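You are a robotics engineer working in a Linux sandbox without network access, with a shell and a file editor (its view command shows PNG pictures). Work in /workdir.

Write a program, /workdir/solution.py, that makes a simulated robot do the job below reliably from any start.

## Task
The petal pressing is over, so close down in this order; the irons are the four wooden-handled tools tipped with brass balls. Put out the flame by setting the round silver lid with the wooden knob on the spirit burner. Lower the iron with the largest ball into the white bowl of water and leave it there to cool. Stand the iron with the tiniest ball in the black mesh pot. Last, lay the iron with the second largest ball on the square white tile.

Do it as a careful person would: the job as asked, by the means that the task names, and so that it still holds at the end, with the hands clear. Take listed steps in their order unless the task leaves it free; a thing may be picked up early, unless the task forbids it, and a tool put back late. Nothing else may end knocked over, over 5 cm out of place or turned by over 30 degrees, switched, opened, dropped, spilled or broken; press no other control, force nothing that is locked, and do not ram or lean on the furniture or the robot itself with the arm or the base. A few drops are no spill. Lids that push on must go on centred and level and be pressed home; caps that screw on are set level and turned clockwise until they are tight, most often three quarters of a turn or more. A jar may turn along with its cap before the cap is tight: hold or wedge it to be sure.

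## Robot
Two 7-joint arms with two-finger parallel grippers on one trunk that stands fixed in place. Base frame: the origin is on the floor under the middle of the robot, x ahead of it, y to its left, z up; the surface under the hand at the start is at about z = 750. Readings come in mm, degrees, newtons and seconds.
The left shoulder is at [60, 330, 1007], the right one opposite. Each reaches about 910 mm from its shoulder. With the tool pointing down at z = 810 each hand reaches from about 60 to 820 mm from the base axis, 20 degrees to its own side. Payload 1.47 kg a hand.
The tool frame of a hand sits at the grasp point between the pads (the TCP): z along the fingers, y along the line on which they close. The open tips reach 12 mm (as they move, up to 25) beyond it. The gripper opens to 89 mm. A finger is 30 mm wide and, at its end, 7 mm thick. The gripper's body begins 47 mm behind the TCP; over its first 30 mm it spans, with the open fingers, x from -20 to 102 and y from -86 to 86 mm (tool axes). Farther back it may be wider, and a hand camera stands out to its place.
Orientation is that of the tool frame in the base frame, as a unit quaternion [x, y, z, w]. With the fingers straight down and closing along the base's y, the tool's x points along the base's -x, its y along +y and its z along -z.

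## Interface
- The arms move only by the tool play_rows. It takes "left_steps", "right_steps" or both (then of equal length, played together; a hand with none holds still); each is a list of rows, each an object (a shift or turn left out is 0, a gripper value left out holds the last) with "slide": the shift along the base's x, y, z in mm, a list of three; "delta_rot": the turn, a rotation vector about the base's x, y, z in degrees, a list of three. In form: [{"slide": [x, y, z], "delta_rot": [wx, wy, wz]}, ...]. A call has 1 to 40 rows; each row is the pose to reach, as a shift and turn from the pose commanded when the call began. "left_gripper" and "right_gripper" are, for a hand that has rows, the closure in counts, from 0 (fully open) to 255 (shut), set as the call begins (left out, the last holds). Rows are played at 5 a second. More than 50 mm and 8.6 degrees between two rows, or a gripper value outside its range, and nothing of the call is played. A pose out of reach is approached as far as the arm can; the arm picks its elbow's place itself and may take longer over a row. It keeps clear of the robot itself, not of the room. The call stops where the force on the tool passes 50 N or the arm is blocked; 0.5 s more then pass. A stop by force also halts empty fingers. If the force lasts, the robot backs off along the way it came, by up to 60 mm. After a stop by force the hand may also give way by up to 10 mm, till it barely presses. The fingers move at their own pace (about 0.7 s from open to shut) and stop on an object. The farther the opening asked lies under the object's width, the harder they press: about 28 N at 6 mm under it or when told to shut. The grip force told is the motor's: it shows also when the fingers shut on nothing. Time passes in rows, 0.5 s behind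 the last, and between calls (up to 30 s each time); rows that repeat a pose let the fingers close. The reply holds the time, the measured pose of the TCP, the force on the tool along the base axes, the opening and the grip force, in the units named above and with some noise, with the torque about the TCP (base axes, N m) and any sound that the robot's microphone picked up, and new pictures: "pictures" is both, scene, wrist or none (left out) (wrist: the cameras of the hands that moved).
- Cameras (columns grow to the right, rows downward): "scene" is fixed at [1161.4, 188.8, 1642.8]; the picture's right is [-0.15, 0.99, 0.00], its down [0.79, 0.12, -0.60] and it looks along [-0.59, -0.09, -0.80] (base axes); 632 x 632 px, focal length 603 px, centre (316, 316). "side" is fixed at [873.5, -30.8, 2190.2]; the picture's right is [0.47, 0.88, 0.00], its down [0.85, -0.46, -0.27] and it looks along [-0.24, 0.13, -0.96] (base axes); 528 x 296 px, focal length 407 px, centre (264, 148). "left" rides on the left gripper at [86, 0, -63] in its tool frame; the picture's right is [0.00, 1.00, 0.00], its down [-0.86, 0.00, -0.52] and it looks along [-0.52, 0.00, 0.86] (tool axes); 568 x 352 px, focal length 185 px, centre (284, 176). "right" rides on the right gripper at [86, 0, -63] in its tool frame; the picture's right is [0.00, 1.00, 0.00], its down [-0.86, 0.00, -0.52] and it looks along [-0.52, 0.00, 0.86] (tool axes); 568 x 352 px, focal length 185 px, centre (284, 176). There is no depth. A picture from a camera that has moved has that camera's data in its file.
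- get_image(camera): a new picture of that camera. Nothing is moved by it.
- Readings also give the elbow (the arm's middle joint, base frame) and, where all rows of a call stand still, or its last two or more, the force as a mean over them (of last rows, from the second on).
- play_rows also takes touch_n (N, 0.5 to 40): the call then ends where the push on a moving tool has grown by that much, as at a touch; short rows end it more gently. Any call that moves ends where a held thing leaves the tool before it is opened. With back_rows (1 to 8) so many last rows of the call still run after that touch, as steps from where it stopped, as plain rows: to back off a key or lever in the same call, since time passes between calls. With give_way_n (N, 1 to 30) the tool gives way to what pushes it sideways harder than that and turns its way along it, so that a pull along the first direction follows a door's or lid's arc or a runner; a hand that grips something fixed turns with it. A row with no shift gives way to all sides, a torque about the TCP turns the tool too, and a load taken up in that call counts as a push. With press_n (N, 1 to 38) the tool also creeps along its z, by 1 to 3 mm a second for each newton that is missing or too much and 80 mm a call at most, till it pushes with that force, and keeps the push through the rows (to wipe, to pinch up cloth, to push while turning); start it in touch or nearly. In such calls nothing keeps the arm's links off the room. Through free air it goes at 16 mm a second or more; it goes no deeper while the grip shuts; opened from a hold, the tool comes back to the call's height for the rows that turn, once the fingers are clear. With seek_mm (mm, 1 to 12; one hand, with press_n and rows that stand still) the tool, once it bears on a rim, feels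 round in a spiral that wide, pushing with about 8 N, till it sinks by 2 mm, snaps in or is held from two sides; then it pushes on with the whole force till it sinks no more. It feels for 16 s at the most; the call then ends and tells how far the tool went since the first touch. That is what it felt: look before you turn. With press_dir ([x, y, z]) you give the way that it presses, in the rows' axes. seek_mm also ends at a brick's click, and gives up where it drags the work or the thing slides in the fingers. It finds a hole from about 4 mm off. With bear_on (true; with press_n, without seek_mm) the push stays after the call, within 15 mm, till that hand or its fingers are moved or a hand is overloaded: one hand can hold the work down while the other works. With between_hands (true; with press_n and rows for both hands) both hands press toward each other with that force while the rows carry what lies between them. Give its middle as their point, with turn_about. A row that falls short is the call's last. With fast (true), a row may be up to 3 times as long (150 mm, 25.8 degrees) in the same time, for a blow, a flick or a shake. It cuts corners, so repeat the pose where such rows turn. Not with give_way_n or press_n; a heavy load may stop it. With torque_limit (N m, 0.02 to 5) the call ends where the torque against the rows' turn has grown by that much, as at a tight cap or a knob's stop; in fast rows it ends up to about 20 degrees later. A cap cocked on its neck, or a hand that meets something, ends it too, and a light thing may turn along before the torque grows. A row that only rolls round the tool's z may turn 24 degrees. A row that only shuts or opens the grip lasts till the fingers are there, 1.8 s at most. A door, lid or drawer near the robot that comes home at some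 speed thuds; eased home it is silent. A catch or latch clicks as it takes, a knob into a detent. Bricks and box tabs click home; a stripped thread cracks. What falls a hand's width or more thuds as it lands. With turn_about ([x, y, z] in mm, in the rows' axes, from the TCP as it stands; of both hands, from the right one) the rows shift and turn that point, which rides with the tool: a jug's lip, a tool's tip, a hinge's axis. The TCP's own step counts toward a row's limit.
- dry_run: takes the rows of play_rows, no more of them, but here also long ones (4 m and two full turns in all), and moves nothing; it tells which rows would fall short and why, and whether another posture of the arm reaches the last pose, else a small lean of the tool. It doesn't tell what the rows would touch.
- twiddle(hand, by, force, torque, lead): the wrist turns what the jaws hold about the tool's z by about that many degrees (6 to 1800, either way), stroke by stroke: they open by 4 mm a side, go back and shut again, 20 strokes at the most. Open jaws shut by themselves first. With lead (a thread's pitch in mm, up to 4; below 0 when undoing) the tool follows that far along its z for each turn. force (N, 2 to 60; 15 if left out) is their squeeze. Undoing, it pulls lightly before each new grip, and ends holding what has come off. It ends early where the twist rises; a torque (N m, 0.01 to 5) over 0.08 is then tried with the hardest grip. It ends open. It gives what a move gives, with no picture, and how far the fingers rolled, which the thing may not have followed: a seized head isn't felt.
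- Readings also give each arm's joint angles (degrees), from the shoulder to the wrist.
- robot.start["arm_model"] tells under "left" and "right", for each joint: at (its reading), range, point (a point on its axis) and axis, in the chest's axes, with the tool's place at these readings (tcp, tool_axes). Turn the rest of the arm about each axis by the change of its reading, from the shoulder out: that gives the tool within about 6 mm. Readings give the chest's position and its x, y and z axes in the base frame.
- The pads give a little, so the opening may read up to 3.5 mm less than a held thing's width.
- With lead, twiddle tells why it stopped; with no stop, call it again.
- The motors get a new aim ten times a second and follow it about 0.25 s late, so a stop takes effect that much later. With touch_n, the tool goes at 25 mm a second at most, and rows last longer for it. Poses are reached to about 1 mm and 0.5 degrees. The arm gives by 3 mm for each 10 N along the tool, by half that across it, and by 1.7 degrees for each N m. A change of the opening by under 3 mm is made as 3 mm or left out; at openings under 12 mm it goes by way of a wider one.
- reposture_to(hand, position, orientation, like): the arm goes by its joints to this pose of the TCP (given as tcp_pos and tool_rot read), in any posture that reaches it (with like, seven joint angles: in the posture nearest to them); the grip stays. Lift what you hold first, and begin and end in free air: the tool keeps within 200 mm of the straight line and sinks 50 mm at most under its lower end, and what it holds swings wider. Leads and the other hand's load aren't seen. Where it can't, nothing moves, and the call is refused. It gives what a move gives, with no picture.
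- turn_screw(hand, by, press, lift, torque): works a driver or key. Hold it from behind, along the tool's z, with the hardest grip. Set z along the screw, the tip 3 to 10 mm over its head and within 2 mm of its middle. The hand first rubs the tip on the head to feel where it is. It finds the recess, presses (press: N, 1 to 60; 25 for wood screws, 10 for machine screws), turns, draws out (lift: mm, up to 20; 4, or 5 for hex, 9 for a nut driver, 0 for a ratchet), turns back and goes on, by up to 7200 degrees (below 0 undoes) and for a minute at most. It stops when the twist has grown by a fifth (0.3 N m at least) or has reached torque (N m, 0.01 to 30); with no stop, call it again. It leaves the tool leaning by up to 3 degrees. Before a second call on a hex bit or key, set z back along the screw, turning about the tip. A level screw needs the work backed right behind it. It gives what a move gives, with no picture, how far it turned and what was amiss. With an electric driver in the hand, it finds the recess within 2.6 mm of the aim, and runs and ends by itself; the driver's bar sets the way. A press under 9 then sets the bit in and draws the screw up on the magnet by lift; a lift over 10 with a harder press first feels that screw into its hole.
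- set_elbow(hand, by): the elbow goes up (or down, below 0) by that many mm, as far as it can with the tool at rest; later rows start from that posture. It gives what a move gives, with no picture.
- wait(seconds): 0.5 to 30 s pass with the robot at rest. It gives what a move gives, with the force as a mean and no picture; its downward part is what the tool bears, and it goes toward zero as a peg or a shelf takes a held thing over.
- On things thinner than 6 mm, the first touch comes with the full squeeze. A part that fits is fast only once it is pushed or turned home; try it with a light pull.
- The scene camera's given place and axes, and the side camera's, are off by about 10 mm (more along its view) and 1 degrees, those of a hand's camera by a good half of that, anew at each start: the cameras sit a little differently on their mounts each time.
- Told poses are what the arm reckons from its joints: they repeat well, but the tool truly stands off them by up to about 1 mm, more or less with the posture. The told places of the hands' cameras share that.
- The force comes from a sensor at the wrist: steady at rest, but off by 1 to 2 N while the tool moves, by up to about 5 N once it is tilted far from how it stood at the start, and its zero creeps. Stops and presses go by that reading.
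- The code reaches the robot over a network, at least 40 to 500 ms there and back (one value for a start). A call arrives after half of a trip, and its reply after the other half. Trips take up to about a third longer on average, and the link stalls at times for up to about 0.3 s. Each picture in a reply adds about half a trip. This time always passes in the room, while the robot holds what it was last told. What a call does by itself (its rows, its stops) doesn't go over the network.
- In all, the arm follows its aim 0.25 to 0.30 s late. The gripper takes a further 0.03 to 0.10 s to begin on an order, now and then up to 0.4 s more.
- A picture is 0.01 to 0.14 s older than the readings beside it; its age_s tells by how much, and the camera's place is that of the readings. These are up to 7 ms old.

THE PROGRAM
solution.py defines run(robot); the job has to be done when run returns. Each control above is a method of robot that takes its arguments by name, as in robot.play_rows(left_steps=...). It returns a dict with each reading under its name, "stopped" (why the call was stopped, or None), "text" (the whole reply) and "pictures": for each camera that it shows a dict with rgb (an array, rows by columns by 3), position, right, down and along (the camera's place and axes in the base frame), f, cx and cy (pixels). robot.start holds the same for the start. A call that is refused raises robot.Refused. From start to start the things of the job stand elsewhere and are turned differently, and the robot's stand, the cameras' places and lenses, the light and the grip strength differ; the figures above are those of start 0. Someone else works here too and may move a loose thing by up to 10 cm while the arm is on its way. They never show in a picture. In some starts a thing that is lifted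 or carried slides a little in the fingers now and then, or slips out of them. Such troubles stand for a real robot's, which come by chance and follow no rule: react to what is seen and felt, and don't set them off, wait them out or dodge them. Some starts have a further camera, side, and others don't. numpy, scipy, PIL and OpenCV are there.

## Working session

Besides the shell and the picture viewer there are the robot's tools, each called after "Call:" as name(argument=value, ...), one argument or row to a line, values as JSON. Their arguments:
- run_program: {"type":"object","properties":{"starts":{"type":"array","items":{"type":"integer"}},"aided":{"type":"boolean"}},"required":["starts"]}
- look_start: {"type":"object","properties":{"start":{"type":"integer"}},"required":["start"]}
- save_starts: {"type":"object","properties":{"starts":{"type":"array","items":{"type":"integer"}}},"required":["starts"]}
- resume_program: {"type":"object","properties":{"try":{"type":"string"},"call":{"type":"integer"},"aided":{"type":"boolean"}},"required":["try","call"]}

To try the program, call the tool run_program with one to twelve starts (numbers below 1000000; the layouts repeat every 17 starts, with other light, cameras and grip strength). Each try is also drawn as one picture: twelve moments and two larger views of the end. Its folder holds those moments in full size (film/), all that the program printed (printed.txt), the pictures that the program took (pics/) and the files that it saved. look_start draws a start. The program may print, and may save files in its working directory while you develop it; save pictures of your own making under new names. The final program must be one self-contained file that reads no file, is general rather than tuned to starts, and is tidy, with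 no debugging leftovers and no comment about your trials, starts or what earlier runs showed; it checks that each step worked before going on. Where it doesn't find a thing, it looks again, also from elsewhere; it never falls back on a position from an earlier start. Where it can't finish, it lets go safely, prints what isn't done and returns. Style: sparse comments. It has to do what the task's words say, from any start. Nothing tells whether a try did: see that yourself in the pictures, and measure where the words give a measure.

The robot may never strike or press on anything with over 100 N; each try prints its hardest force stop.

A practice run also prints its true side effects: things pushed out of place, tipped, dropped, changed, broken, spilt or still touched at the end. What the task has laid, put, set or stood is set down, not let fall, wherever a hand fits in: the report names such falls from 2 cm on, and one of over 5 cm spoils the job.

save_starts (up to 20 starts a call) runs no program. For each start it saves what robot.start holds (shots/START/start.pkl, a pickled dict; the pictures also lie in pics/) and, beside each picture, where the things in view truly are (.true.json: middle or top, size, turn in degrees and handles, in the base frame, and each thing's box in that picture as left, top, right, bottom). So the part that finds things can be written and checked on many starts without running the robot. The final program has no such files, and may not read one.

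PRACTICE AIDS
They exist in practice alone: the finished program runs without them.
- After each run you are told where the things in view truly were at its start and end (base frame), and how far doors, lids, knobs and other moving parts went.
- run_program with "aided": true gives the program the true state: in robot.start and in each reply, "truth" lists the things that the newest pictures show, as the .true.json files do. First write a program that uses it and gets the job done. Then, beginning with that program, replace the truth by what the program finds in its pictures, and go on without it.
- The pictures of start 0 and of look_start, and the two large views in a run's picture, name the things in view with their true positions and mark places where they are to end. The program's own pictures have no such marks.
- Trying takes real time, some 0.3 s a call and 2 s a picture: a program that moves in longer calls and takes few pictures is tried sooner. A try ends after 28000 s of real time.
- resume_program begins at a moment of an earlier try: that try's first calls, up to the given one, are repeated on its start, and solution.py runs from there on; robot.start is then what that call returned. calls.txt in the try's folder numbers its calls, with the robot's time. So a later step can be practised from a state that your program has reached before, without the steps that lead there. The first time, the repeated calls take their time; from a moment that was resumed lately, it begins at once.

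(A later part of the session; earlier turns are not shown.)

Call:
run_program(
  starts=[17,18,19,20,21,22,23,24,25,26],
  aided=true,
)

```text
start 17: the program ran to its end; ended at 263 s after 201 calls; force stops 0; side effects: none; picture: runs/009_start17/film.png
truly, at the start (base frame, mm): snuffer lid middle [370.0, 79.0, 769.0], turned 94.0 degrees; spirit burner middle [444.0, -136.0, 776.0], turned 114.0 degrees; large ball iron middle [321.0, -46.0, 770.0], turned 132.0 degrees; water bowl middle [523.0, 46.0, 778.0], turned 94.0 degrees; tiny ball iron middle [279.0, 255.0, 763.0], turned 94.0 degrees; pen pot middle [919.0, 210.0, 799.0], turned -167.0 degrees; medium ball iron middle [333.0, 250.0, 764.0], turned 95.0 degrees; ceramic tile top [482.0, 243.0, 758.0], turned 94.0 degrees; dial middle [362.0, 410.0, 798.0], turned to 0.0 degrees (shut 0.0, open 355.0); sponge middle [465.0, 408.0, 766.0]; kitchen timer middle [362.0, 410.0, 767.0], turned 94.0 degrees; ceramic tile middle [482.0, 243.0, 754.0], turned 94.0 degrees; glass board middle [426.0, -262.0, 753.0], turned 94.0 degrees; silk petal middle [525.0, -178.0, 757.0], its own corners [[546.0, -190.0, 758.0], [548.0, -165.0, 757.0], [507.0, -161.0, 757.0], [511.0, -208.0, 760.0]], 100% lying open; silk petal middle [529.0, -209.0, 756.0], its own corners [[549.0, -224.0, 756.0], [548.0, -190.0, 756.0], [516.0, -192.0, 757.0], [505.0, -227.0, 757.0]], 100% lying open; silk petal middle [392.0, -360.0, 798.0], its own corners [[415.0, -378.0, 797.0], [412.0, -335.0, 799.0], [376.0, -326.0, 801.0], [376.0, -391.0, 797.0]], 100% lying open
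truly, at the end (base frame, mm): snuffer lid middle [446.0, -137.0, 801.0], turned 95.0 degrees; spirit burner middle [446.0, -136.0, 776.0], turned 114.0 degrees; large ball iron middle [459.0, 10.0, 821.0], turned -151.0 degrees; water bowl middle [522.0, 46.0, 778.0], turned 95.0 degrees; tiny ball iron middle [913.0, 231.0, 842.0], turned 111.0 degrees; pen pot middle [919.0, 210.0, 799.0], turned -167.0 degrees; medium ball iron middle [483.0, 243.0, 772.0], turned 140.0 degrees; ceramic tile top [482.0, 243.0, 758.0], turned 94.0 degrees; dial middle [362.0, 410.0, 798.0], turned to 0.0 degrees (shut 0.0, open 355.0); silk petal middle [392.0, -360.0, 798.0], its own corners [[415.0, -378.0, 797.0], [412.0, -335.0, 799.0], [376.0, -326.0, 801.0], [376.0, -391.0, 797.0]], 100% lying open; kitchen timer middle [362.0, 410.0, 767.0], turned 94.0 degrees; sponge middle [465.0, 408.0, 766.0]; pressing cushion middle [375.0, -334.0, 775.0]; cupped petal middle [423.0, -549.0, 762.0], its own corners [[450.0, -564.0, 765.0], [440.0, -518.0, 764.0], [400.0, -540.0, 762.0], [401.0, -561.0, 772.0]], 96% lying open; cupped petal middle [445.0, -552.0, 757.0], its own corners [[462.0, -569.0, 762.0], [455.0, -518.0, 766.0], [425.0, -538.0, 756.0], [425.0, -575.0, 759.0]], 100% lying open; cupped petal middle [442.0, -561.0, 757.0], its own corners [[458.0, -580.0, 766.0], [463.0, -526.0, 768.0], [423.0, -545.0, 754.0], [424.0, -578.0, 761.0]], 100% lying open
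truly, parts that move: dial turns from 0 (shut) to 355 (open) degrees: 0 at the start, 0 to 0 on the way, 0 at the end; lighter trigger slides from 0 (shut) to 8 (open) mm: -0 at the start, -0 to -0 on the way, -0 at the end
tiniest iron into the pot: the tiny iron slipped out of the fingers
Done.

start 18: the program ran to its end; ended at 223 s after 188 calls; force stops 0; side effects: none; picture: runs/009_start18/film.png
truly, at the start (base frame, mm): snuffer lid middle [357.0, -18.0, 769.0], turned 95.0 degrees; spirit burner middle [434.0, -233.0, 776.0], turned 115.0 degrees; large ball iron middle [310.0, -144.0, 770.0], turned 133.0 degrees; water bowl middle [510.0, -50.0, 778.0], turned 95.0 degrees; tiny ball iron middle [264.0, 156.0, 763.0], turned 94.0 degrees; pen pot middle [801.0, 167.0, 799.0], turned -17.0 degrees; medium ball iron middle [318.0, 152.0, 764.0], turned 96.0 degrees; ceramic tile top [468.0, 147.0, 758.0], turned 95.0 degrees; dial middle [345.0, 312.0, 798.0], turned to 0.0 degrees (shut 0.0, open 355.0); silk petal middle [515.0, -274.0, 757.0], its own corners [[537.0, -286.0, 758.0], [538.0, -260.0, 757.0], [497.0, -257.0, 757.0], [502.0, -303.0, 760.0]], 100% lying open; silk petal middle [520.0, -305.0, 756.0], its own corners [[540.0, -319.0, 756.0], [539.0, -285.0, 756.0], [507.0, -288.0, 757.0], [495.0, -323.0, 757.0]], 100% lying open; small ball iron middle [575.0, -225.0, 763.0], turned 100.0 degrees; silk petal middle [546.0, -313.0, 759.0], its own corners [[564.0, -331.0, 757.0], [566.0, -293.0, 757.0], [522.0, -304.0, 761.0], [533.0, -332.0, 757.0]], 100% lying open; silk petal middle [549.0, -317.0, 756.0], its own corners [[568.0, -336.0, 756.0], [567.0, -293.0, 756.0], [526.0, -299.0, 757.0], [530.0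, -336.0, 756.0]], 100% lying open; glass board middle [418.0, -359.0, 753.0], turned 95.0 degrees; kitchen timer middle [345.0, 312.0, 767.0], turned 95.0 degrees
truly, at the end (base frame, mm): snuffer lid middle [434.0, -235.0, 801.0], turned 90.0 degrees; spirit burner middle [434.0, -233.0, 776.0], turned 115.0 degrees; large ball iron middle [447.0, -87.0, 822.0], turned -150.0 degrees; water bowl middle [510.0, -50.0, 778.0], turned 95.0 degrees; tiny ball iron middle [808.0, 189.0, 843.0], turned 77.0 degrees; pen pot middle [801.0, 167.0, 799.0], turned -17.0 degrees; medium ball iron middle [470.0, 145.0, 772.0], turned 140.0 degrees; ceramic tile top [468.0, 147.0, 758.0], turned 95.0 degrees; silk petal middle [385.0, -458.0, 798.0], its own corners [[408.0, -475.0, 797.0], [404.0, -432.0, 799.0], [368.0, -423.0, 801.0], [369.0, -488.0, 797.0]], 100% lying open; pressing cushion middle [367.0, -432.0, 775.0]; dial middle [345.0, 312.0, 798.0], turned to 0.0 degrees (shut 0.0, open 355.0); silk petal middle [488.0, -405.0, 757.0], its own corners [[507.0, -422.0, 758.0], [498.0, -382.0, 758.0], [468.0, -384.0, 758.0], [470.0, -435.0, 756.0]], 100% lying open; glass board middle [418.0, -359.0, 753.0], turned 95.0 degrees; kitchen timer middle [345.0, 312.0, 767.0], turned 95.0 degrees; sponge middle [448.0, 311.0, 766.0]; silk petal middle [512.0, -398.0, 757.0], its own corners [[530.0, -418.0, 757.0], [528.0, -379.0, 757.0], [484.0, -377.0, 756.0], [498.0, -417.0, 756.0]], 100% lying open
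truly, parts that move: dial turns from 0 (shut) to 355 (open) degrees: 0 at the start, 0 to 0 on the way, 0 at the end; lighter trigger slides from 0 (shut) to 8 (open) mm: -0 at the start, -0 to -0 on the way, -0 at the end
Done.

start 19: the program ran to its end; ended at 242 s after 187 calls; force stops 0; side effects: none; picture: runs/009_start19/film.png
truly, at the start (base frame, mm): snuffer lid middle [355.0, 32.0, 769.0], turned 93.0 degrees; spirit burner middle [424.0, -186.0, 776.0], turned 113.0 degrees; large ball iron middle [303.0, -92.0, 770.0], turned 131.0 degrees; water bowl middle [508.0, -5.0, 778.0], turned 93.0 degrees; tiny ball iron middle [270.0, 210.0, 763.0], turned 92.0 degrees; pen pot middle [717.0, 169.0, 799.0], turned 20.0 degrees; medium ball iron middle [323.0, 204.0, 764.0], turned 94.0 degrees; ceramic tile top [472.0, 193.0, 758.0], turned 93.0 degrees; silk petal middle [504.0, -229.0, 757.0], its own corners [[525.0, -242.0, 758.0], [527.0, -216.0, 757.0], [486.0, -212.0, 757.0], [489.0, -258.0, 760.0]], 100% lying open; silk petal middle [507.0, -261.0, 756.0], its own corners [[527.0, -275.0, 756.0], [527.0, -242.0, 756.0], [495.0, -243.0, 757.0], [482.0, -278.0, 757.0]], 100% lying open; small ball iron middle [565.0, -183.0, 763.0], turned 98.0 degrees; silk petal middle [533.0, -270.0, 759.0], its own corners [[550.0, -288.0, 757.0], [553.0, -251.0, 757.0], [509.0, -260.0, 761.0], [519.0, -288.0, 757.0]], 100% lying open; glass board middle [403.0, -311.0, 753.0], turned 93.0 degrees; silk petal middle [535.0, -274.0, 756.0], its own corners [[554.0, -294.0, 756.0], [554.0, -251.0, 756.0], [513.0, -255.0, 757.0], [516.0, -292.0, 756.0]], 100% lying open; silk petal middle [497.0, -341.0, 758.0], its own corners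 [[515.0, -361.0, 758.0], [511.0, -318.0, 759.0], [466.0, -333.0, 757.0], [481.0, -364.0, 757.0]], 100% lying open; silk petal middle [366.0, -408.0, 798.0], its own corners [[389.0, -426.0, 797.0], [386.0, -384.0, 799.0], [351.0, -373.0, 801.0], [349.0, -438.0, 797.0]], 100% lying open
truly, at the end (base frame, mm): snuffer lid middle [424.0, -186.0, 801.0], turned 93.0 degrees; spirit burner middle [424.0, -186.0, 776.0], turned 113.0 degrees; large ball iron middle [443.0, -40.0, 822.0], turned -151.0 degrees; water bowl middle [507.0, -5.0, 778.0], turned 93.0 degrees; tiny ball iron middle [732.0, 175.0, 834.0], turned 21.0 degrees; pen pot middle [718.0, 169.0, 799.0], turned 20.0 degrees; medium ball iron middle [475.0, 192.0, 773.0], turned 138.0 degrees; ceramic tile top [472.0, 193.0, 758.0], turned 93.0 degrees; silk petal middle [366.0, -408.0, 798.0], its own corners [[389.0, -426.0, 797.0], [386.0, -384.0, 799.0], [351.0, -373.0, 801.0], [349.0, -438.0, 797.0]], 100% lying open; dial middle [357.0, 363.0, 798.0], turned to 0.0 degrees (shut 0.0, open 355.0); pressing cushion middle [350.0, -382.0, 775.0]; kitchen timer middle [357.0, 363.0, 767.0], turned 93.0 degrees; sponge middle [459.0, 358.0, 766.0]; cupped petal middle [392.0, -598.0, 762.0], its own corners [[418.0, -613.0, 765.0], [409.0, -566.0, 764.0], [369.0, -587.0, 762.0], [369.0, -609.0, 772.0]], 96% lying open; cupped petal middle [414.0, -601.0, 757.0], its own corners [[430.0, -619.0, 762.0], [425.0, -567.0, 766.0], [394.0, -587.0, 756.0], [393.0, -624.0, 759.0]], 100% lying open; silk petal middle [471.0, -359.0, 757.0], its own corners [[490.0, -378.0, 758.0], [483.0, -336.0, 758.0], [452.0, -338.0, 758.0], [452.0, -388.0, 756.0]], 100% lying open
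truly, parts that move: dial turns from 0 (shut) to 355 (open) degrees: 0 at the start, 0 to 0 on the way, 0 at the end; lighter trigger slides from 0 (shut) to 8 (open) mm: -0 at the start, -0 to -0 on the way, -0 at the end
Done.

start 20: the program ran to its end; ended at 277 s after 213 calls; force stops 0; side effects: none; picture: runs/009_start20/film.png
truly, at the start (base frame, mm): snuffer lid middle [345.0, 41.0, 769.0], turned 90.0 degrees; spirit burner middle [401.0, -180.0, 776.0], turned 110.0 degrees; large ball iron middle [286.0, -79.0, 770.0], turned 127.0 degrees; water bowl middle [495.0, -5.0, 778.0], turned 90.0 degrees; tiny ball iron middle [269.0, 223.0, 763.0], turned 89.0 degrees; pen pot middle [737.0, 119.0, 799.0], turned 30.0 degrees; medium ball iron middle [322.0, 214.0, 764.0], turned 91.0 degrees; ceramic tile top [471.0, 195.0, 758.0], turned 90.0 degrees; silk petal middle [478.0, -228.0, 757.0], its own corners [[498.0, -242.0, 758.0], [502.0, -217.0, 757.0], [461.0, -209.0, 757.0], [462.0, -256.0, 760.0]], 100% lying open; small ball iron middle [542.0, -185.0, 763.0], turned 95.0 degrees; silk petal middle [480.0, -260.0, 756.0], its own corners [[498.0, -275.0, 756.0], [500.0, -242.0, 756.0], [468.0, -242.0, 757.0], [454.0, -275.0, 757.0]], 100% lying open; silk petal middle [505.0, -270.0, 759.0], its own corners [[521.0, -290.0, 757.0], [527.0, -252.0, 757.0], [482.0, -259.0, 761.0], [490.0, -288.0, 757.0]], 100% lying open; silk petal middle [507.0, -274.0, 756.0], its own corners [[524.0, -295.0, 756.0], [528.0, -252.0, 756.0], [486.0, -254.0, 757.0], [487.0, -292.0, 756.0]], 100% lying open; glass board middle [373.0, -304.0, 753.0], turned 90.0 degrees; silk petal middle [465.0, -339.0, 758.0], its own corners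 [[482.0, -361.0, 758.0], [480.0, -317.0, 759.0], [435.0, -330.0, 757.0], [448.0, -361.0, 757.0]], 100% lying open; silk petal middle [488.0, -345.0, 756.0], its own corners [[503.0, -368.0, 757.0], [506.0, -326.0, 757.0], [456.0, -330.0, 756.0], [471.0, -366.0, 756.0]], 100% lying open
truly, at the end (base frame, mm): snuffer lid middle [399.0, -180.0, 801.0], turned 91.0 degrees; spirit burner middle [401.0, -180.0, 776.0], turned 110.0 degrees; large ball iron middle [431.0, -42.0, 822.0], turned -150.0 degrees; water bowl middle [494.0, -5.0, 778.0], turned 90.0 degrees; tiny ball iron middle [757.0, 131.0, 844.0], turned 41.0 degrees; pen pot middle [737.0, 119.0, 799.0], turned 30.0 degrees; medium ball iron middle [472.0, 194.0, 772.0], turned 135.0 degrees; ceramic tile top [471.0, 195.0, 758.0], turned 90.0 degrees; silk petal middle [331.0, -399.0, 798.0], its own corners [[353.0, -419.0, 797.0], [353.0, -376.0, 799.0], [317.0, -363.0, 801.0], [312.0, -428.0, 797.0]], 100% lying open; dial middle [365.0, 371.0, 798.0], turned to 0.0 degrees (shut 0.0, open 355.0); pressing cushion middle [316.0, -371.0, 775.0]; kitchen timer middle [365.0, 371.0, 767.0], turned 90.0 degrees; cupped petal middle [346.0, -590.0, 762.0], its own corners [[372.0, -606.0, 765.0], [365.0, -559.0, 764.0], [323.0, -578.0, 762.0], [323.0, -599.0, 772.0]], 96% lying open; sponge middle [467.0, 360.0, 766.0]; silk petal middle [438.0, -356.0, 757.0], its own corners [[456.0, -376.0, 758.0], [451.0, -334.0, 758.0], [420.0, -333.0, 758.0], [418.0, -384.0, 756.0]], 100% lying open; cupped petal middle [368.0, -595.0, 757.0], its own corners [[383.0, -613.0, 762.0], [380.0, -561.0, 766.0], [348.0, -579.0, 756.0], [345.0, -616.0, 759.0]], 100% lying open
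truly, parts that move: dial turns from 0 (shut) to 355 (open) degrees: 0 at the start, 0 to 0 on the way, 0 at the end; lighter trigger slides from 0 (shut) to 8 (open) mm: -0 at the start, -0 to -0 on the way, -0 at the end
second largest iron onto the tile: the medium iron slipped out of the fingers
Done.

start 21: the program ran to its end; ended at 246 s after 211 calls; force stops 0; side effects: none; picture: runs/009_start21/film.png
truly, at the start (base frame, mm): snuffer lid middle [371.0, 4.0, 769.0], turned 96.0 degrees; spirit burner middle [451.0, -210.0, 776.0], turned 116.0 degrees; large ball iron middle [326.0, -123.0, 770.0], turned 134.0 degrees; water bowl middle [491.0, -13.0, 778.0], turned 93.0 degrees; tiny ball iron middle [276.0, 177.0, 763.0], turned 95.0 degrees; pen pot middle [800.0, 191.0, 799.0], turned 76.0 degrees; medium ball iron middle [330.0, 173.0, 764.0], turned 97.0 degrees; ceramic tile top [480.0, 171.0, 758.0], turned 96.0 degrees; dial middle [355.0, 334.0, 798.0], turned to 0.0 degrees (shut 0.0, open 355.0); ceramic tile middle [480.0, 171.0, 754.0], turned 96.0 degrees; kitchen timer middle [355.0, 334.0, 767.0], turned 96.0 degrees; sponge middle [458.0, 334.0, 766.0]; lighter trigger middle [613.0, 146.0, 760.0], slid to -0.0 (shut 0.0, open 8.0); long lighter middle [624.0, 133.0, 760.0], turned 96.0 degrees
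truly, at the end (base frame, mm): snuffer lid middle [451.0, -210.0, 801.0], turned 97.0 degrees; spirit burner middle [452.0, -210.0, 776.0], turned 116.0 degrees; large ball iron middle [440.0, -66.0, 821.0], turned -135.0 degrees; water bowl middle [491.0, -13.0, 778.0], turned 93.0 degrees; tiny ball iron middle [780.0, 200.0, 843.0], turned 148.0 degrees; pen pot middle [800.0, 191.0, 799.0], turned 76.0 degrees; medium ball iron middle [483.0, 172.0, 772.0], turned 141.0 degrees; ceramic tile top [480.0, 171.0, 758.0], turned 96.0 degrees; silk petal middle [405.0, -435.0, 798.0], its own corners [[429.0, -453.0, 797.0], [424.0, -410.0, 799.0], [388.0, -401.0, 801.0], [390.0, -466.0, 797.0]], 100% lying open; pressing cushion middle [388.0, -410.0, 775.0]; dial middle [355.0, 334.0, 798.0], turned to 0.0 degrees (shut 0.0, open 355.0); kitchen timer middle [355.0, 334.0, 767.0], turned 96.0 degrees; sponge middle [458.0, 334.0, 766.0]; glass board middle [437.0, -337.0, 753.0], turned 96.0 degrees; silk petal middle [508.0, -381.0, 757.0], its own corners [[527.0, -399.0, 758.0], [518.0, -358.0, 758.0], [487.0, -360.0, 758.0], [490.0, -411.0, 756.0]], 100% lying open; cupped petal middle [441.0, -623.0, 762.0], its own corners [[468.0, -637.0, 765.0], [457.0, -591.0, 764.0], [417.0, -614.0, 762.0], [419.0, -635.0, 772.0]], 96% lying open
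truly, parts that move: dial turns from 0 (shut) to 355 (open) degrees: 0 at the start, 0 to 0 on the way, 0 at the end; lighter trigger slides from 0 (shut) to 8 (open) mm: -0 at the start, -0 to -0 on the way, -0 at the end
tiniest iron into the pot: the arm fell short
second largest iron onto the tile: the medium iron slipped out of the fingers
Done.

start 22: the program ran to its end; ended at 299 s after 290 calls; force stops 0; side effects: none; picture: runs/009_start22/film.png
truly, at the start (base frame, mm): snuffer lid middle [389.0, 48.0, 769.0], turned 87.0 degrees; spirit burner middle [437.0, -175.0, 776.0], turned 107.0 degrees; large ball iron middle [326.0, -70.0, 770.0], turned 125.0 degrees; water bowl middle [537.0, -4.0, 778.0], turned 87.0 degrees; tiny ball iron middle [321.0, 233.0, 763.0], turned 87.0 degrees; pen pot middle [782.0, -135.0, 799.0], turned 67.0 degrees; medium ball iron middle [374.0, 222.0, 764.0], turned 88.0 degrees; ceramic tile top [521.0, 197.0, 758.0], turned 87.0 degrees; ceramic tile middle [521.0, 197.0, 754.0], turned 87.0 degrees; dial middle [422.0, 377.0, 798.0], turned to 0.0 degrees (shut 0.0, open 355.0); kitchen timer middle [422.0, 377.0, 767.0], turned 87.0 degrees; sponge middle [523.0, 362.0, 766.0]; lighter trigger middle [650.0, 154.0, 760.0], slid to -0.0 (shut 0.0, open 8.0); long lighter middle [658.0, 139.0, 760.0], turned 87.0 degrees; silk petal middle [358.0, -391.0, 798.0], its own corners [[379.0, -412.0, 797.0], [381.0, -369.0, 799.0], [346.0, -354.0, 801.0], [338.0, -419.0, 797.0]], 100% lying open; glass board middle [404.0, -298.0, 753.0], turned 87.0 degrees
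truly, at the end (base frame, mm): snuffer lid middle [437.0, -176.0, 801.0], turned 88.0 degrees; spirit burner middle [436.0, -175.0, 776.0], turned 107.0 degrees; large ball iron middle [466.0, -22.0, 821.0], turned -165.0 degrees; water bowl middle [537.0, -4.0, 778.0], turned 87.0 degrees; tiny ball iron middle [795.0, -126.0, 834.0], turned 43.0 degrees; pen pot middle [781.0, -135.0, 799.0], turned 67.0 degrees; medium ball iron middle [521.0, 196.0, 772.0], turned 43.0 degrees; ceramic tile top [521.0, 197.0, 758.0], turned 87.0 degrees; silk petal middle [358.0, -391.0, 798.0], its own corners [[379.0, -412.0, 797.0], [381.0, -369.0, 799.0], [346.0, -354.0, 801.0], [338.0, -419.0, 797.0]], 100% lying open; dial middle [422.0, 377.0, 798.0], turned to 0.0 degrees (shut 0.0, open 355.0); pressing cushion middle [344.0, -363.0, 775.0]; kitchen timer middle [422.0, 377.0, 767.0], turned 87.0 degrees; cupped petal middle [366.0, -582.0, 762.0], its own corners [[391.0, -600.0, 765.0], [386.0, -553.0, 764.0], [344.0, -570.0, 762.0], [342.0, -591.0, 772.0]], 96% lying open; cupped petal middle [388.0, -588.0, 757.0], its own corners [[402.0, -607.0, 762.0], [401.0, -555.0, 766.0], [369.0, -572.0, 756.0], [364.0, -608.0, 759.0]], 100% lying open; cupped petal middle [383.0, -596.0, 757.0], its own corners [[397.0, -617.0, 766.0], [408.0, -564.0, 768.0], [367.0, -578.0, 754.0], [363.0, -611.0, 761.0]], 100% lying open; cupped petal middle [381.0, -603.0, 759.0], its own corners [[387.0, -631.0, 771.0], [399.0, -574.0, 760.0], [364.0, -587.0, 754.0], [368.0, -622.0, 765.0]], 100% lying open
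truly, parts that move: dial turns from 0 (shut) to 355 (open) degrees: 0 at the start, 0 to 0 on the way, 0 at the end; lighter trigger slides from 0 (shut) to 8 (open) mm: -0 at the start, -0 to -0 on the way, -0 at the end
tiniest iron into the pot: the tiny iron slipped out of the fingers
tiniest iron into the pot: the tiny iron slipped out of the fingers
tiniest iron into the pot: the tiny iron slipped out of the fingers
tiniest iron into the pot: the tiny iron slipped out of the fingers
Done.

start 23: the program ran to its end; ended at 300 s after 251 calls; force stops 0; side effects: none; picture: runs/009_start23/film.png
truly, at the start (base frame, mm): snuffer lid middle [354.0, -49.0, 769.0], turned 87.0 degrees; spirit burner middle [399.0, -273.0, 776.0], turned 107.0 degrees; large ball iron middle [289.0, -166.0, 770.0], turned 124.0 degrees; water bowl middle [501.0, -102.0, 778.0], turned 87.0 degrees; tiny ball iron middle [288.0, 137.0, 763.0], turned 86.0 degrees; pen pot middle [865.0, -182.0, 799.0], turned 113.0 degrees; medium ball iron middle [340.0, 125.0, 764.0], turned 88.0 degrees; ceramic tile top [488.0, 99.0, 758.0], turned 87.0 degrees; dial middle [390.0, 280.0, 798.0], turned to 0.0 degrees (shut 0.0, open 355.0); ceramic tile middle [488.0, 99.0, 754.0], turned 87.0 degrees; kitchen timer middle [390.0, 280.0, 767.0], turned 87.0 degrees; sponge middle [492.0, 264.0, 766.0]; lighter trigger middle [616.0, 54.0, 760.0], slid to -0.0 (shut 0.0, open 8.0); long lighter middle [624.0, 39.0, 760.0], turned 87.0 degrees; silk petal middle [474.0, -324.0, 757.0], its own corners [[493.0, -339.0, 758.0], [498.0, -314.0, 757.0], [458.0, -305.0, 757.0], [456.0, -352.0, 760.0]], 100% lying open; glass board middle [365.0, -395.0, 753.0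], turned 87.0 degrees
truly, at the end (base frame, mm): snuffer lid middle [398.0, -273.0, 801.0], turned 88.0 degrees; spirit burner middle [400.0, -272.0, 776.0], turned 107.0 degrees; large ball iron middle [430.0, -122.0, 822.0], turned -165.0 degrees; water bowl middle [501.0, -102.0, 778.0], turned 87.0 degrees; tiny ball iron middle [846.0, -169.0, 844.0], turned 141.0 degrees; pen pot middle [864.0, -182.0, 799.0], turned 113.0 degrees; medium ball iron middle [488.0, 98.0, 772.0], turned 42.0 degrees; ceramic tile top [488.0, 99.0, 758.0], turned 87.0 degrees; silk petal middle [318.0, -488.0, 798.0], its own corners [[339.0, -508.0, 797.0], [341.0, -465.0, 799.0], [306.0, -451.0, 801.0], [298.0, -516.0, 797.0]], 100% lying open; pressing cushion middle [305.0, -459.0, 775.0]; silk petal middle [428.0, -450.0, 757.0], its own corners [[444.0, -471.0, 758.0], [442.0, -429.0, 758.0], [411.0, -427.0, 758.0], [406.0, -477.0, 756.0]], 100% lying open; silk petal middle [452.0, -447.0, 757.0], its own corners [[467.0, -469.0, 757.0], [472.0, -431.0, 757.0], [428.0, -422.0, 756.0], [436.0, -463.0, 756.0]], 100% lying open; silk petal middle [456.0, -435.0, 758.0], its own corners [[471.0, -457.0, 758.0], [471.0, -414.0, 759.0], [425.0, -424.0, 757.0], [437.0, -456.0, 757.0]], 100% lying open; glass board middle [365.0, -395.0, 753.0], turned 87.0 degrees; dial middle [390.0, 280.0, 798.0], turned to 0.0 degrees (shut 0.0, open 355.0); silk petal middle [478.0, -442.0, 756.0], its own corners [[492.0, -466.0, 757.0], [497.0, -424.0, 757.0], [446.0, -425.0, 756.0], [460.0, -462.0, 756.0]], 100% lying open
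truly, parts that move: dial turns from 0 (shut) to 355 (open) degrees: 0 at the start, 0 to 0 on the way, 0 at the end; lighter trigger slides from 0 (shut) to 8 (open) mm: -0 at the start, -0 to -0 on the way, -0 at the end
tiniest iron into the pot: the tiny iron slipped out of the fingers
second largest iron onto the tile: the medium iron slipped out of the fingers
second largest iron onto the tile: the medium iron slipped out of the fingers
Done.

start 24: the program ran to its end; ended at 281 s after 187 calls; force stops 0; side effects: none; picture: runs/009_start24/film.png
truly, at the start (base frame, mm): snuffer lid middle [405.0, 74.0, 769.0], turned 87.0 degrees; spirit burner middle [451.0, -149.0, 776.0], turned 107.0 degrees; large ball iron middle [340.0, -44.0, 770.0], turned 125.0 degrees; water bowl middle [552.0, 22.0, 778.0], turned 87.0 degrees; tiny ball iron middle [337.0, 260.0, 763.0], turned 86.0 degrees; pen pot middle [797.0, -181.0, 799.0], turned -78.0 degrees; medium ball iron middle [390.0, 248.0, 764.0], turned 88.0 degrees; ceramic tile top [537.0, 223.0, 758.0], turned 87.0 degrees; dial middle [439.0, 403.0, 798.0], turned to 0.0 degrees (shut 0.0, open 355.0); ceramic tile middle [537.0, 223.0, 754.0], turned 87.0 degrees; kitchen timer middle [439.0, 403.0, 767.0], turned 87.0 degrees; sponge middle [540.0, 388.0, 766.0]; glass board middle [417.0, -272.0, 753.0], turned 87.0 degrees; silk petal middle [526.0, -201.0, 757.0], its own corners [[546.0, -216.0, 758.0], [550.0, -190.0, 757.0], [510.0, -181.0, 757.0], [509.0, -228.0, 760.0]], 100% lying open; lighter trigger middle [665.0, 178.0, 760.0], slid to -0.0 (shut 0.0, open 8.0); silk petal middle [371.0, -365.0, 798.0], its own corners [[392.0, -386.0, 797.0], [394.0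, -343.0, 799.0], [359.0, -328.0, 801.0], [351.0, -393.0, 797.0]], 100% lying open
truly, at the end (base frame, mm): snuffer lid middle [450.0, -149.0, 801.0], turned 88.0 degrees; spirit burner middle [452.0, -149.0, 776.0], turned 107.0 degrees; large ball iron middle [481.0, 4.0, 821.0], turned -166.0 degrees; water bowl middle [552.0, 22.0, 778.0], turned 87.0 degrees; tiny ball iron middle [782.0, -164.0, 843.0], turned 130.0 degrees; pen pot middle [797.0, -181.0, 799.0], turned -78.0 degrees; medium ball iron middle [538.0, 222.0, 772.0], turned 132.0 degrees; ceramic tile top [537.0, 223.0, 758.0], turned 87.0 degrees; dial middle [439.0, 403.0, 798.0], turned to 0.0 degrees (shut 0.0, open 355.0); silk petal middle [371.0, -365.0, 798.0], its own corners [[392.0, -386.0, 797.0], [394.0, -343.0, 799.0], [359.0, -328.0, 801.0], [351.0, -393.0, 797.0]], 100% lying open; kitchen timer middle [439.0, 403.0, 767.0], turned 87.0 degrees; cupped petal middle [378.0, -556.0, 762.0], its own corners [[403.0, -574.0, 765.0], [398.0, -527.0, 764.0], [356.0, -544.0, 762.0], [354.0, -565.0, 772.0]], 96% lying open; pressing cushion middle [358.0, -337.0, 775.0]; cupped petal middle [400.0, -562.0, 757.0], its own corners [[414.0, -581.0, 762.0], [414.0, -529.0, 766.0], [381.0, -545.0, 756.0], [376.0, -582.0, 759.0]], 100% lying open; cupped petal middle [395.0, -570.0, 757.0], its own corners [[409.0, -591.0, 766.0], [421.0, -538.0, 768.0], [379.0, -552.0, 754.0], [375.0, -585.0, 761.0]], 100% lying open; cupped petal middle [393.0, -577.0, 759.0], its own corners [[399.0, -605.0, 771.0], [411.0, -548.0, 760.0], [376.0, -561.0, 754.0], [380.0, -595.0, 765.0]], 100% lying open
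truly, parts that move: dial turns from 0 (shut) to 355 (open) degrees: 0 at the start, 0 to 0 on the way, 0 at the end; lighter trigger slides from 0 (shut) to 8 (open) mm: -0 at the start, -0 to -0 on the way, -0 at the end
Done.

start 25: the program ran to its end; ended at 194 s after 181 calls; force stops 0; side effects: none; picture: runs/009_start25/film.png
truly, at the start (base frame, mm): snuffer lid middle [386.0, 14.0, 769.0], turned 87.0 degrees; spirit burner middle [431.0, -210.0, 776.0], turned 107.0 degrees; large ball iron middle [321.0, -104.0, 770.0], turned 125.0 degrees; water bowl middle [533.0, -39.0, 778.0], turned 87.0 degrees; tiny ball iron middle [319.0, 200.0, 763.0], turned 86.0 degrees; pen pot middle [898.0, 87.0, 799.0], turned 74.0 degrees; medium ball iron middle [372.0, 188.0, 764.0], turned 88.0 degrees; ceramic tile top [519.0, 162.0, 758.0], turned 87.0 degrees; silk petal middle [506.0, -261.0, 757.0], its own corners [[525.0, -276.0, 758.0], [530.0, -251.0, 757.0], [490.0, -242.0, 757.0], [488.0, -289.0, 760.0]], 100% lying open; silk petal middle [506.0, -293.0, 756.0], its own corners [[524.0, -310.0, 756.0], [527.0, -276.0, 756.0], [495.0, -274.0, 757.0], [479.0, -307.0, 757.0]], 100% lying open; small ball iron middle [572.0, -221.0, 763.0], turned 92.0 degrees; glass board middle [397.0, -332.0, 753.0], turned 87.0 degrees; silk petal middle [531.0, -305.0, 759.0], its own corners [[546.0, -325.0, 757.0], [553.0, -288.0, 757.0], [508.0, -292.0, 761.0], [515.0, -322.0, 757.0]], 100% lying open; silk petal middle [533.0, -309.0, 756.0], its own corners [[549.0, -330.0, 756.0], [554.0, -288.0, 756.0], [513.0, -288.0, 757.0], [511.0, -325.0, 756.0]], 100% lying open; silk petal middle [350.0, -425.0, 798.0], its own corners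 [[371.0, -446.0, 797.0], [373.0, -403.0, 799.0], [339.0, -388.0, 801.0], [330.0, -453.0, 797.0]], 100% lying open; silk petal middle [488.0, -372.0, 758.0], its own corners [[503.0, -394.0, 758.0], [503.0, -351.0, 759.0], [458.0, -361.0, 757.0], [469.0, -393.0, 757.0]], 100% lying open
truly, at the end (base frame, mm): snuffer lid middle [430.0, -209.0, 801.0], turned 88.0 degrees; spirit burner middle [431.0, -209.0, 776.0], turned 107.0 degrees; large ball iron middle [461.0, -55.0, 822.0], turned -166.0 degrees; water bowl middle [533.0, -39.0, 778.0], turned 87.0 degrees; tiny ball iron middle [896.0, 109.0, 843.0], turned 93.0 degrees; pen pot middle [898.0, 87.0, 799.0], turned 74.0 degrees; medium ball iron middle [521.0, 160.0, 772.0], turned 132.0 degrees; ceramic tile top [519.0, 162.0, 758.0], turned 87.0 degrees; silk petal middle [350.0, -425.0, 798.0], its own corners [[371.0, -446.0, 797.0], [373.0, -403.0, 799.0], [339.0, -388.0, 801.0], [330.0, -453.0, 797.0]], 100% lying open; dial middle [421.0, 343.0, 798.0], turned to 0.0 degrees (shut 0.0, open 355.0); pressing cushion middle [337.0, -397.0, 775.0]; kitchen timer middle [421.0, 343.0, 767.0], turned 87.0 degrees; silk petal middle [460.0, -387.0, 757.0], its own corners [[477.0, -407.0, 758.0], [474.0, -366.0, 758.0], [443.0, -364.0, 758.0], [438.0, -414.0, 756.0]], 100% lying open; cupped petal middle [357.0, -616.0, 762.0], its own corners [[381.0, -634.0, 765.0], [377.0, -587.0, 764.0], [334.0, -604.0, 762.0], [333.0, -625.0, 772.0]], 96% lying open; silk petal middle [485.0, -384.0, 757.0], its own corners [[500.0, -406.0, 757.0], [504.0, -368.0, 757.0], [460.0, -359.0, 756.0], [468.0, -400.0, 756.0]], 100% lying open; silk petal middle [488.0, -372.0, 758.0], its own corners [[503.0, -394.0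, 758.0], [503.0, -351.0, 759.0], [458.0, -361.0, 757.0], [469.0, -393.0, 757.0]], 100% lying open
truly, parts that move: dial turns from 0 (shut) to 355 (open) degrees: 0 at the start, 0 to 0 on the way, 0 at the end; lighter trigger slides from 0 (shut) to 8 (open) mm: -0 at the start, -0 to -0 on the way, -0 at the end
Done.

start 26: the program ran to its end; ended at 199 s after 181 calls; force stops 0; side effects: none; picture: runs/009_start26/film.png
truly, at the start (base frame, mm): snuffer lid middle [364.0, 9.0, 769.0], turned 87.0 degrees; spirit burner middle [411.0, -215.0, 776.0], turned 107.0 degrees; large ball iron middle [300.0, -109.0, 770.0], turned 125.0 degrees; water bowl middle [512.0, -44.0, 778.0], turned 87.0 degrees; tiny ball iron middle [297.0, 194.0, 763.0], turned 86.0 degrees; pen pot middle [775.0, 64.0, 799.0], turned -54.0 degrees; medium ball iron middle [349.0, 182.0, 764.0], turned 88.0 degrees; ceramic tile top [497.0, 157.0, 758.0], turned 87.0 degrees; dial middle [399.0, 337.0, 798.0], turned to 0.0 degrees (shut 0.0, open 355.0); ceramic tile middle [497.0, 157.0, 754.0], turned 87.0 degrees; sponge middle [500.0, 322.0, 766.0]; kitchen timer middle [399.0, 337.0, 767.0], turned 87.0 degrees; lighter trigger middle [625.0, 113.0, 760.0], slid to -0.0 (shut 0.0, open 8.0); long lighter middle [633.0, 98.0, 760.0], turned 87.0 degrees; silk petal middle [486.0, -266.0, 757.0], its own corners [[505.0, -281.0, 758.0], [510.0, -256.0, 757.0], [470.0, -247.0, 757.0], [468.0, -294.0, 760.0]], 100% lying open; silk petal middle [486.0, -298.0, 756.0], its own corners [[504.0, -315.0, 756.0], [507.0, -281.0, 756.0], [475.0, -280.0, 757.0], [459.0, -312.0, 757.0]], 100% lying open
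truly, at the end (base frame, mm): snuffer lid middle [410.0, -215.0, 801.0], turned 85.0 degrees; spirit burner middle [411.0, -215.0, 776.0], turned 107.0 degrees; large ball iron middle [440.0, -59.0, 821.0], turned -167.0 degrees; water bowl middle [512.0, -44.0, 778.0], turned 87.0 degrees; tiny ball iron middle [787.0, 83.0, 843.0], turned 56.0 degrees; pen pot middle [776.0, 64.0, 799.0], turned -54.0 degrees; medium ball iron middle [497.0, 157.0, 772.0], turned 132.0 degrees; ceramic tile top [497.0, 157.0, 758.0], turned 87.0 degrees; silk petal middle [331.0, -430.0, 798.0], its own corners [[352.0, -451.0, 797.0], [354.0, -408.0, 799.0], [319.0, -394.0, 801.0], [311.0, -459.0, 797.0]], 100% lying open; dial middle [399.0, 337.0, 798.0], turned to 0.0 degrees (shut 0.0, open 355.0); pressing cushion middle [317.0, -402.0, 775.0]; silk petal middle [440.0, -392.0, 757.0], its own corners [[457.0, -413.0, 758.0], [454.0, -371.0, 758.0], [423.0, -369.0, 758.0], [419.0, -420.0, 756.0]], 100% lying open; kitchen timer middle [399.0, 337.0, 767.0], turned 87.0 degrees; silk petal middle [465.0, -389.0, 757.0], its own corners [[480.0, -411.0, 757.0], [484.0, -373.0, 757.0], [440.0, -364.0, 756.0], [448.0, -406.0, 756.0]], 100% lying open; silk petal middle [468.0, -377.0, 758.0], its own corners [[483.0, -399.0, 758.0], [484.0, -356.0, 759.0], [438.0, -366.0, 757.0], [449.0, -398.0, 757.0]], 100% lying open; glass board middle [377.0, -338.0, 753.0], turned 87.0 degrees
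truly, parts that move: dial turns from 0 (shut) to 355 (open) degrees: 0 at the start, 0 to 0 on the way, 0 at the end; lighter trigger slides from 0 (shut) to 8 (open) mm: -0 at the start, -0 to -0 on the way, -0 at the end
Done.
```

```bash
cd /workdir && ls && wc -l src/* && cat an.sh lg.sh build.sh
```

```text
__pycache__
an.sh
b2.py
base_explore.py
build.sh
dev.py
devwrap.py
ed.py
exp3.py
kin0.py
lg.sh
m13.pkl
mont.py
pics
runs
shots
solution.py
src
st.py
start0
t1.py
t2.py
t3.py
t4.py
t5.py
t6.py
t7.py
t8.py
tab.py
v
   65 src/p0_head.py
  195 src/p1_cam.py
  399 src/p2_things.py
  194 src/p3_arm.py
  680 src/p4_job.py
 1533 total
#!/bin/bash
# anomalies of runs
for d in runs/$1*; do echo "== $d"; grep -E "${2:-PRINT|JUMP|REFUSED|BIG|NONE|MOVED|seat |on burner|in pot|in bowl|flame|heard|sound}" $d/log.txt | grep -v -e 'PRINT Done' | cut -c1-${3:-170}; done
#!/bin/bash
awk -v a=$2 -v b=$3 '$1>=a && $1<=b' runs/$1/log.txt | grep -v -e ' cand ' -e 'every row is in' | grep -v -E "${4:-zzzz}" | sed -e 's/stopped in row/row/; s/; the command.*//' | cut -c1-${5:-190}
#!/bin/bash
cd /workdir
if [ "$1" = final ]; then cat src/p*.py | grep -v 'DEBUG' > solution.py; else cat src/p*.py devwrap.py > solution.py; fi
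python3 -m py_compile solution.py && wc -l solution.py
```

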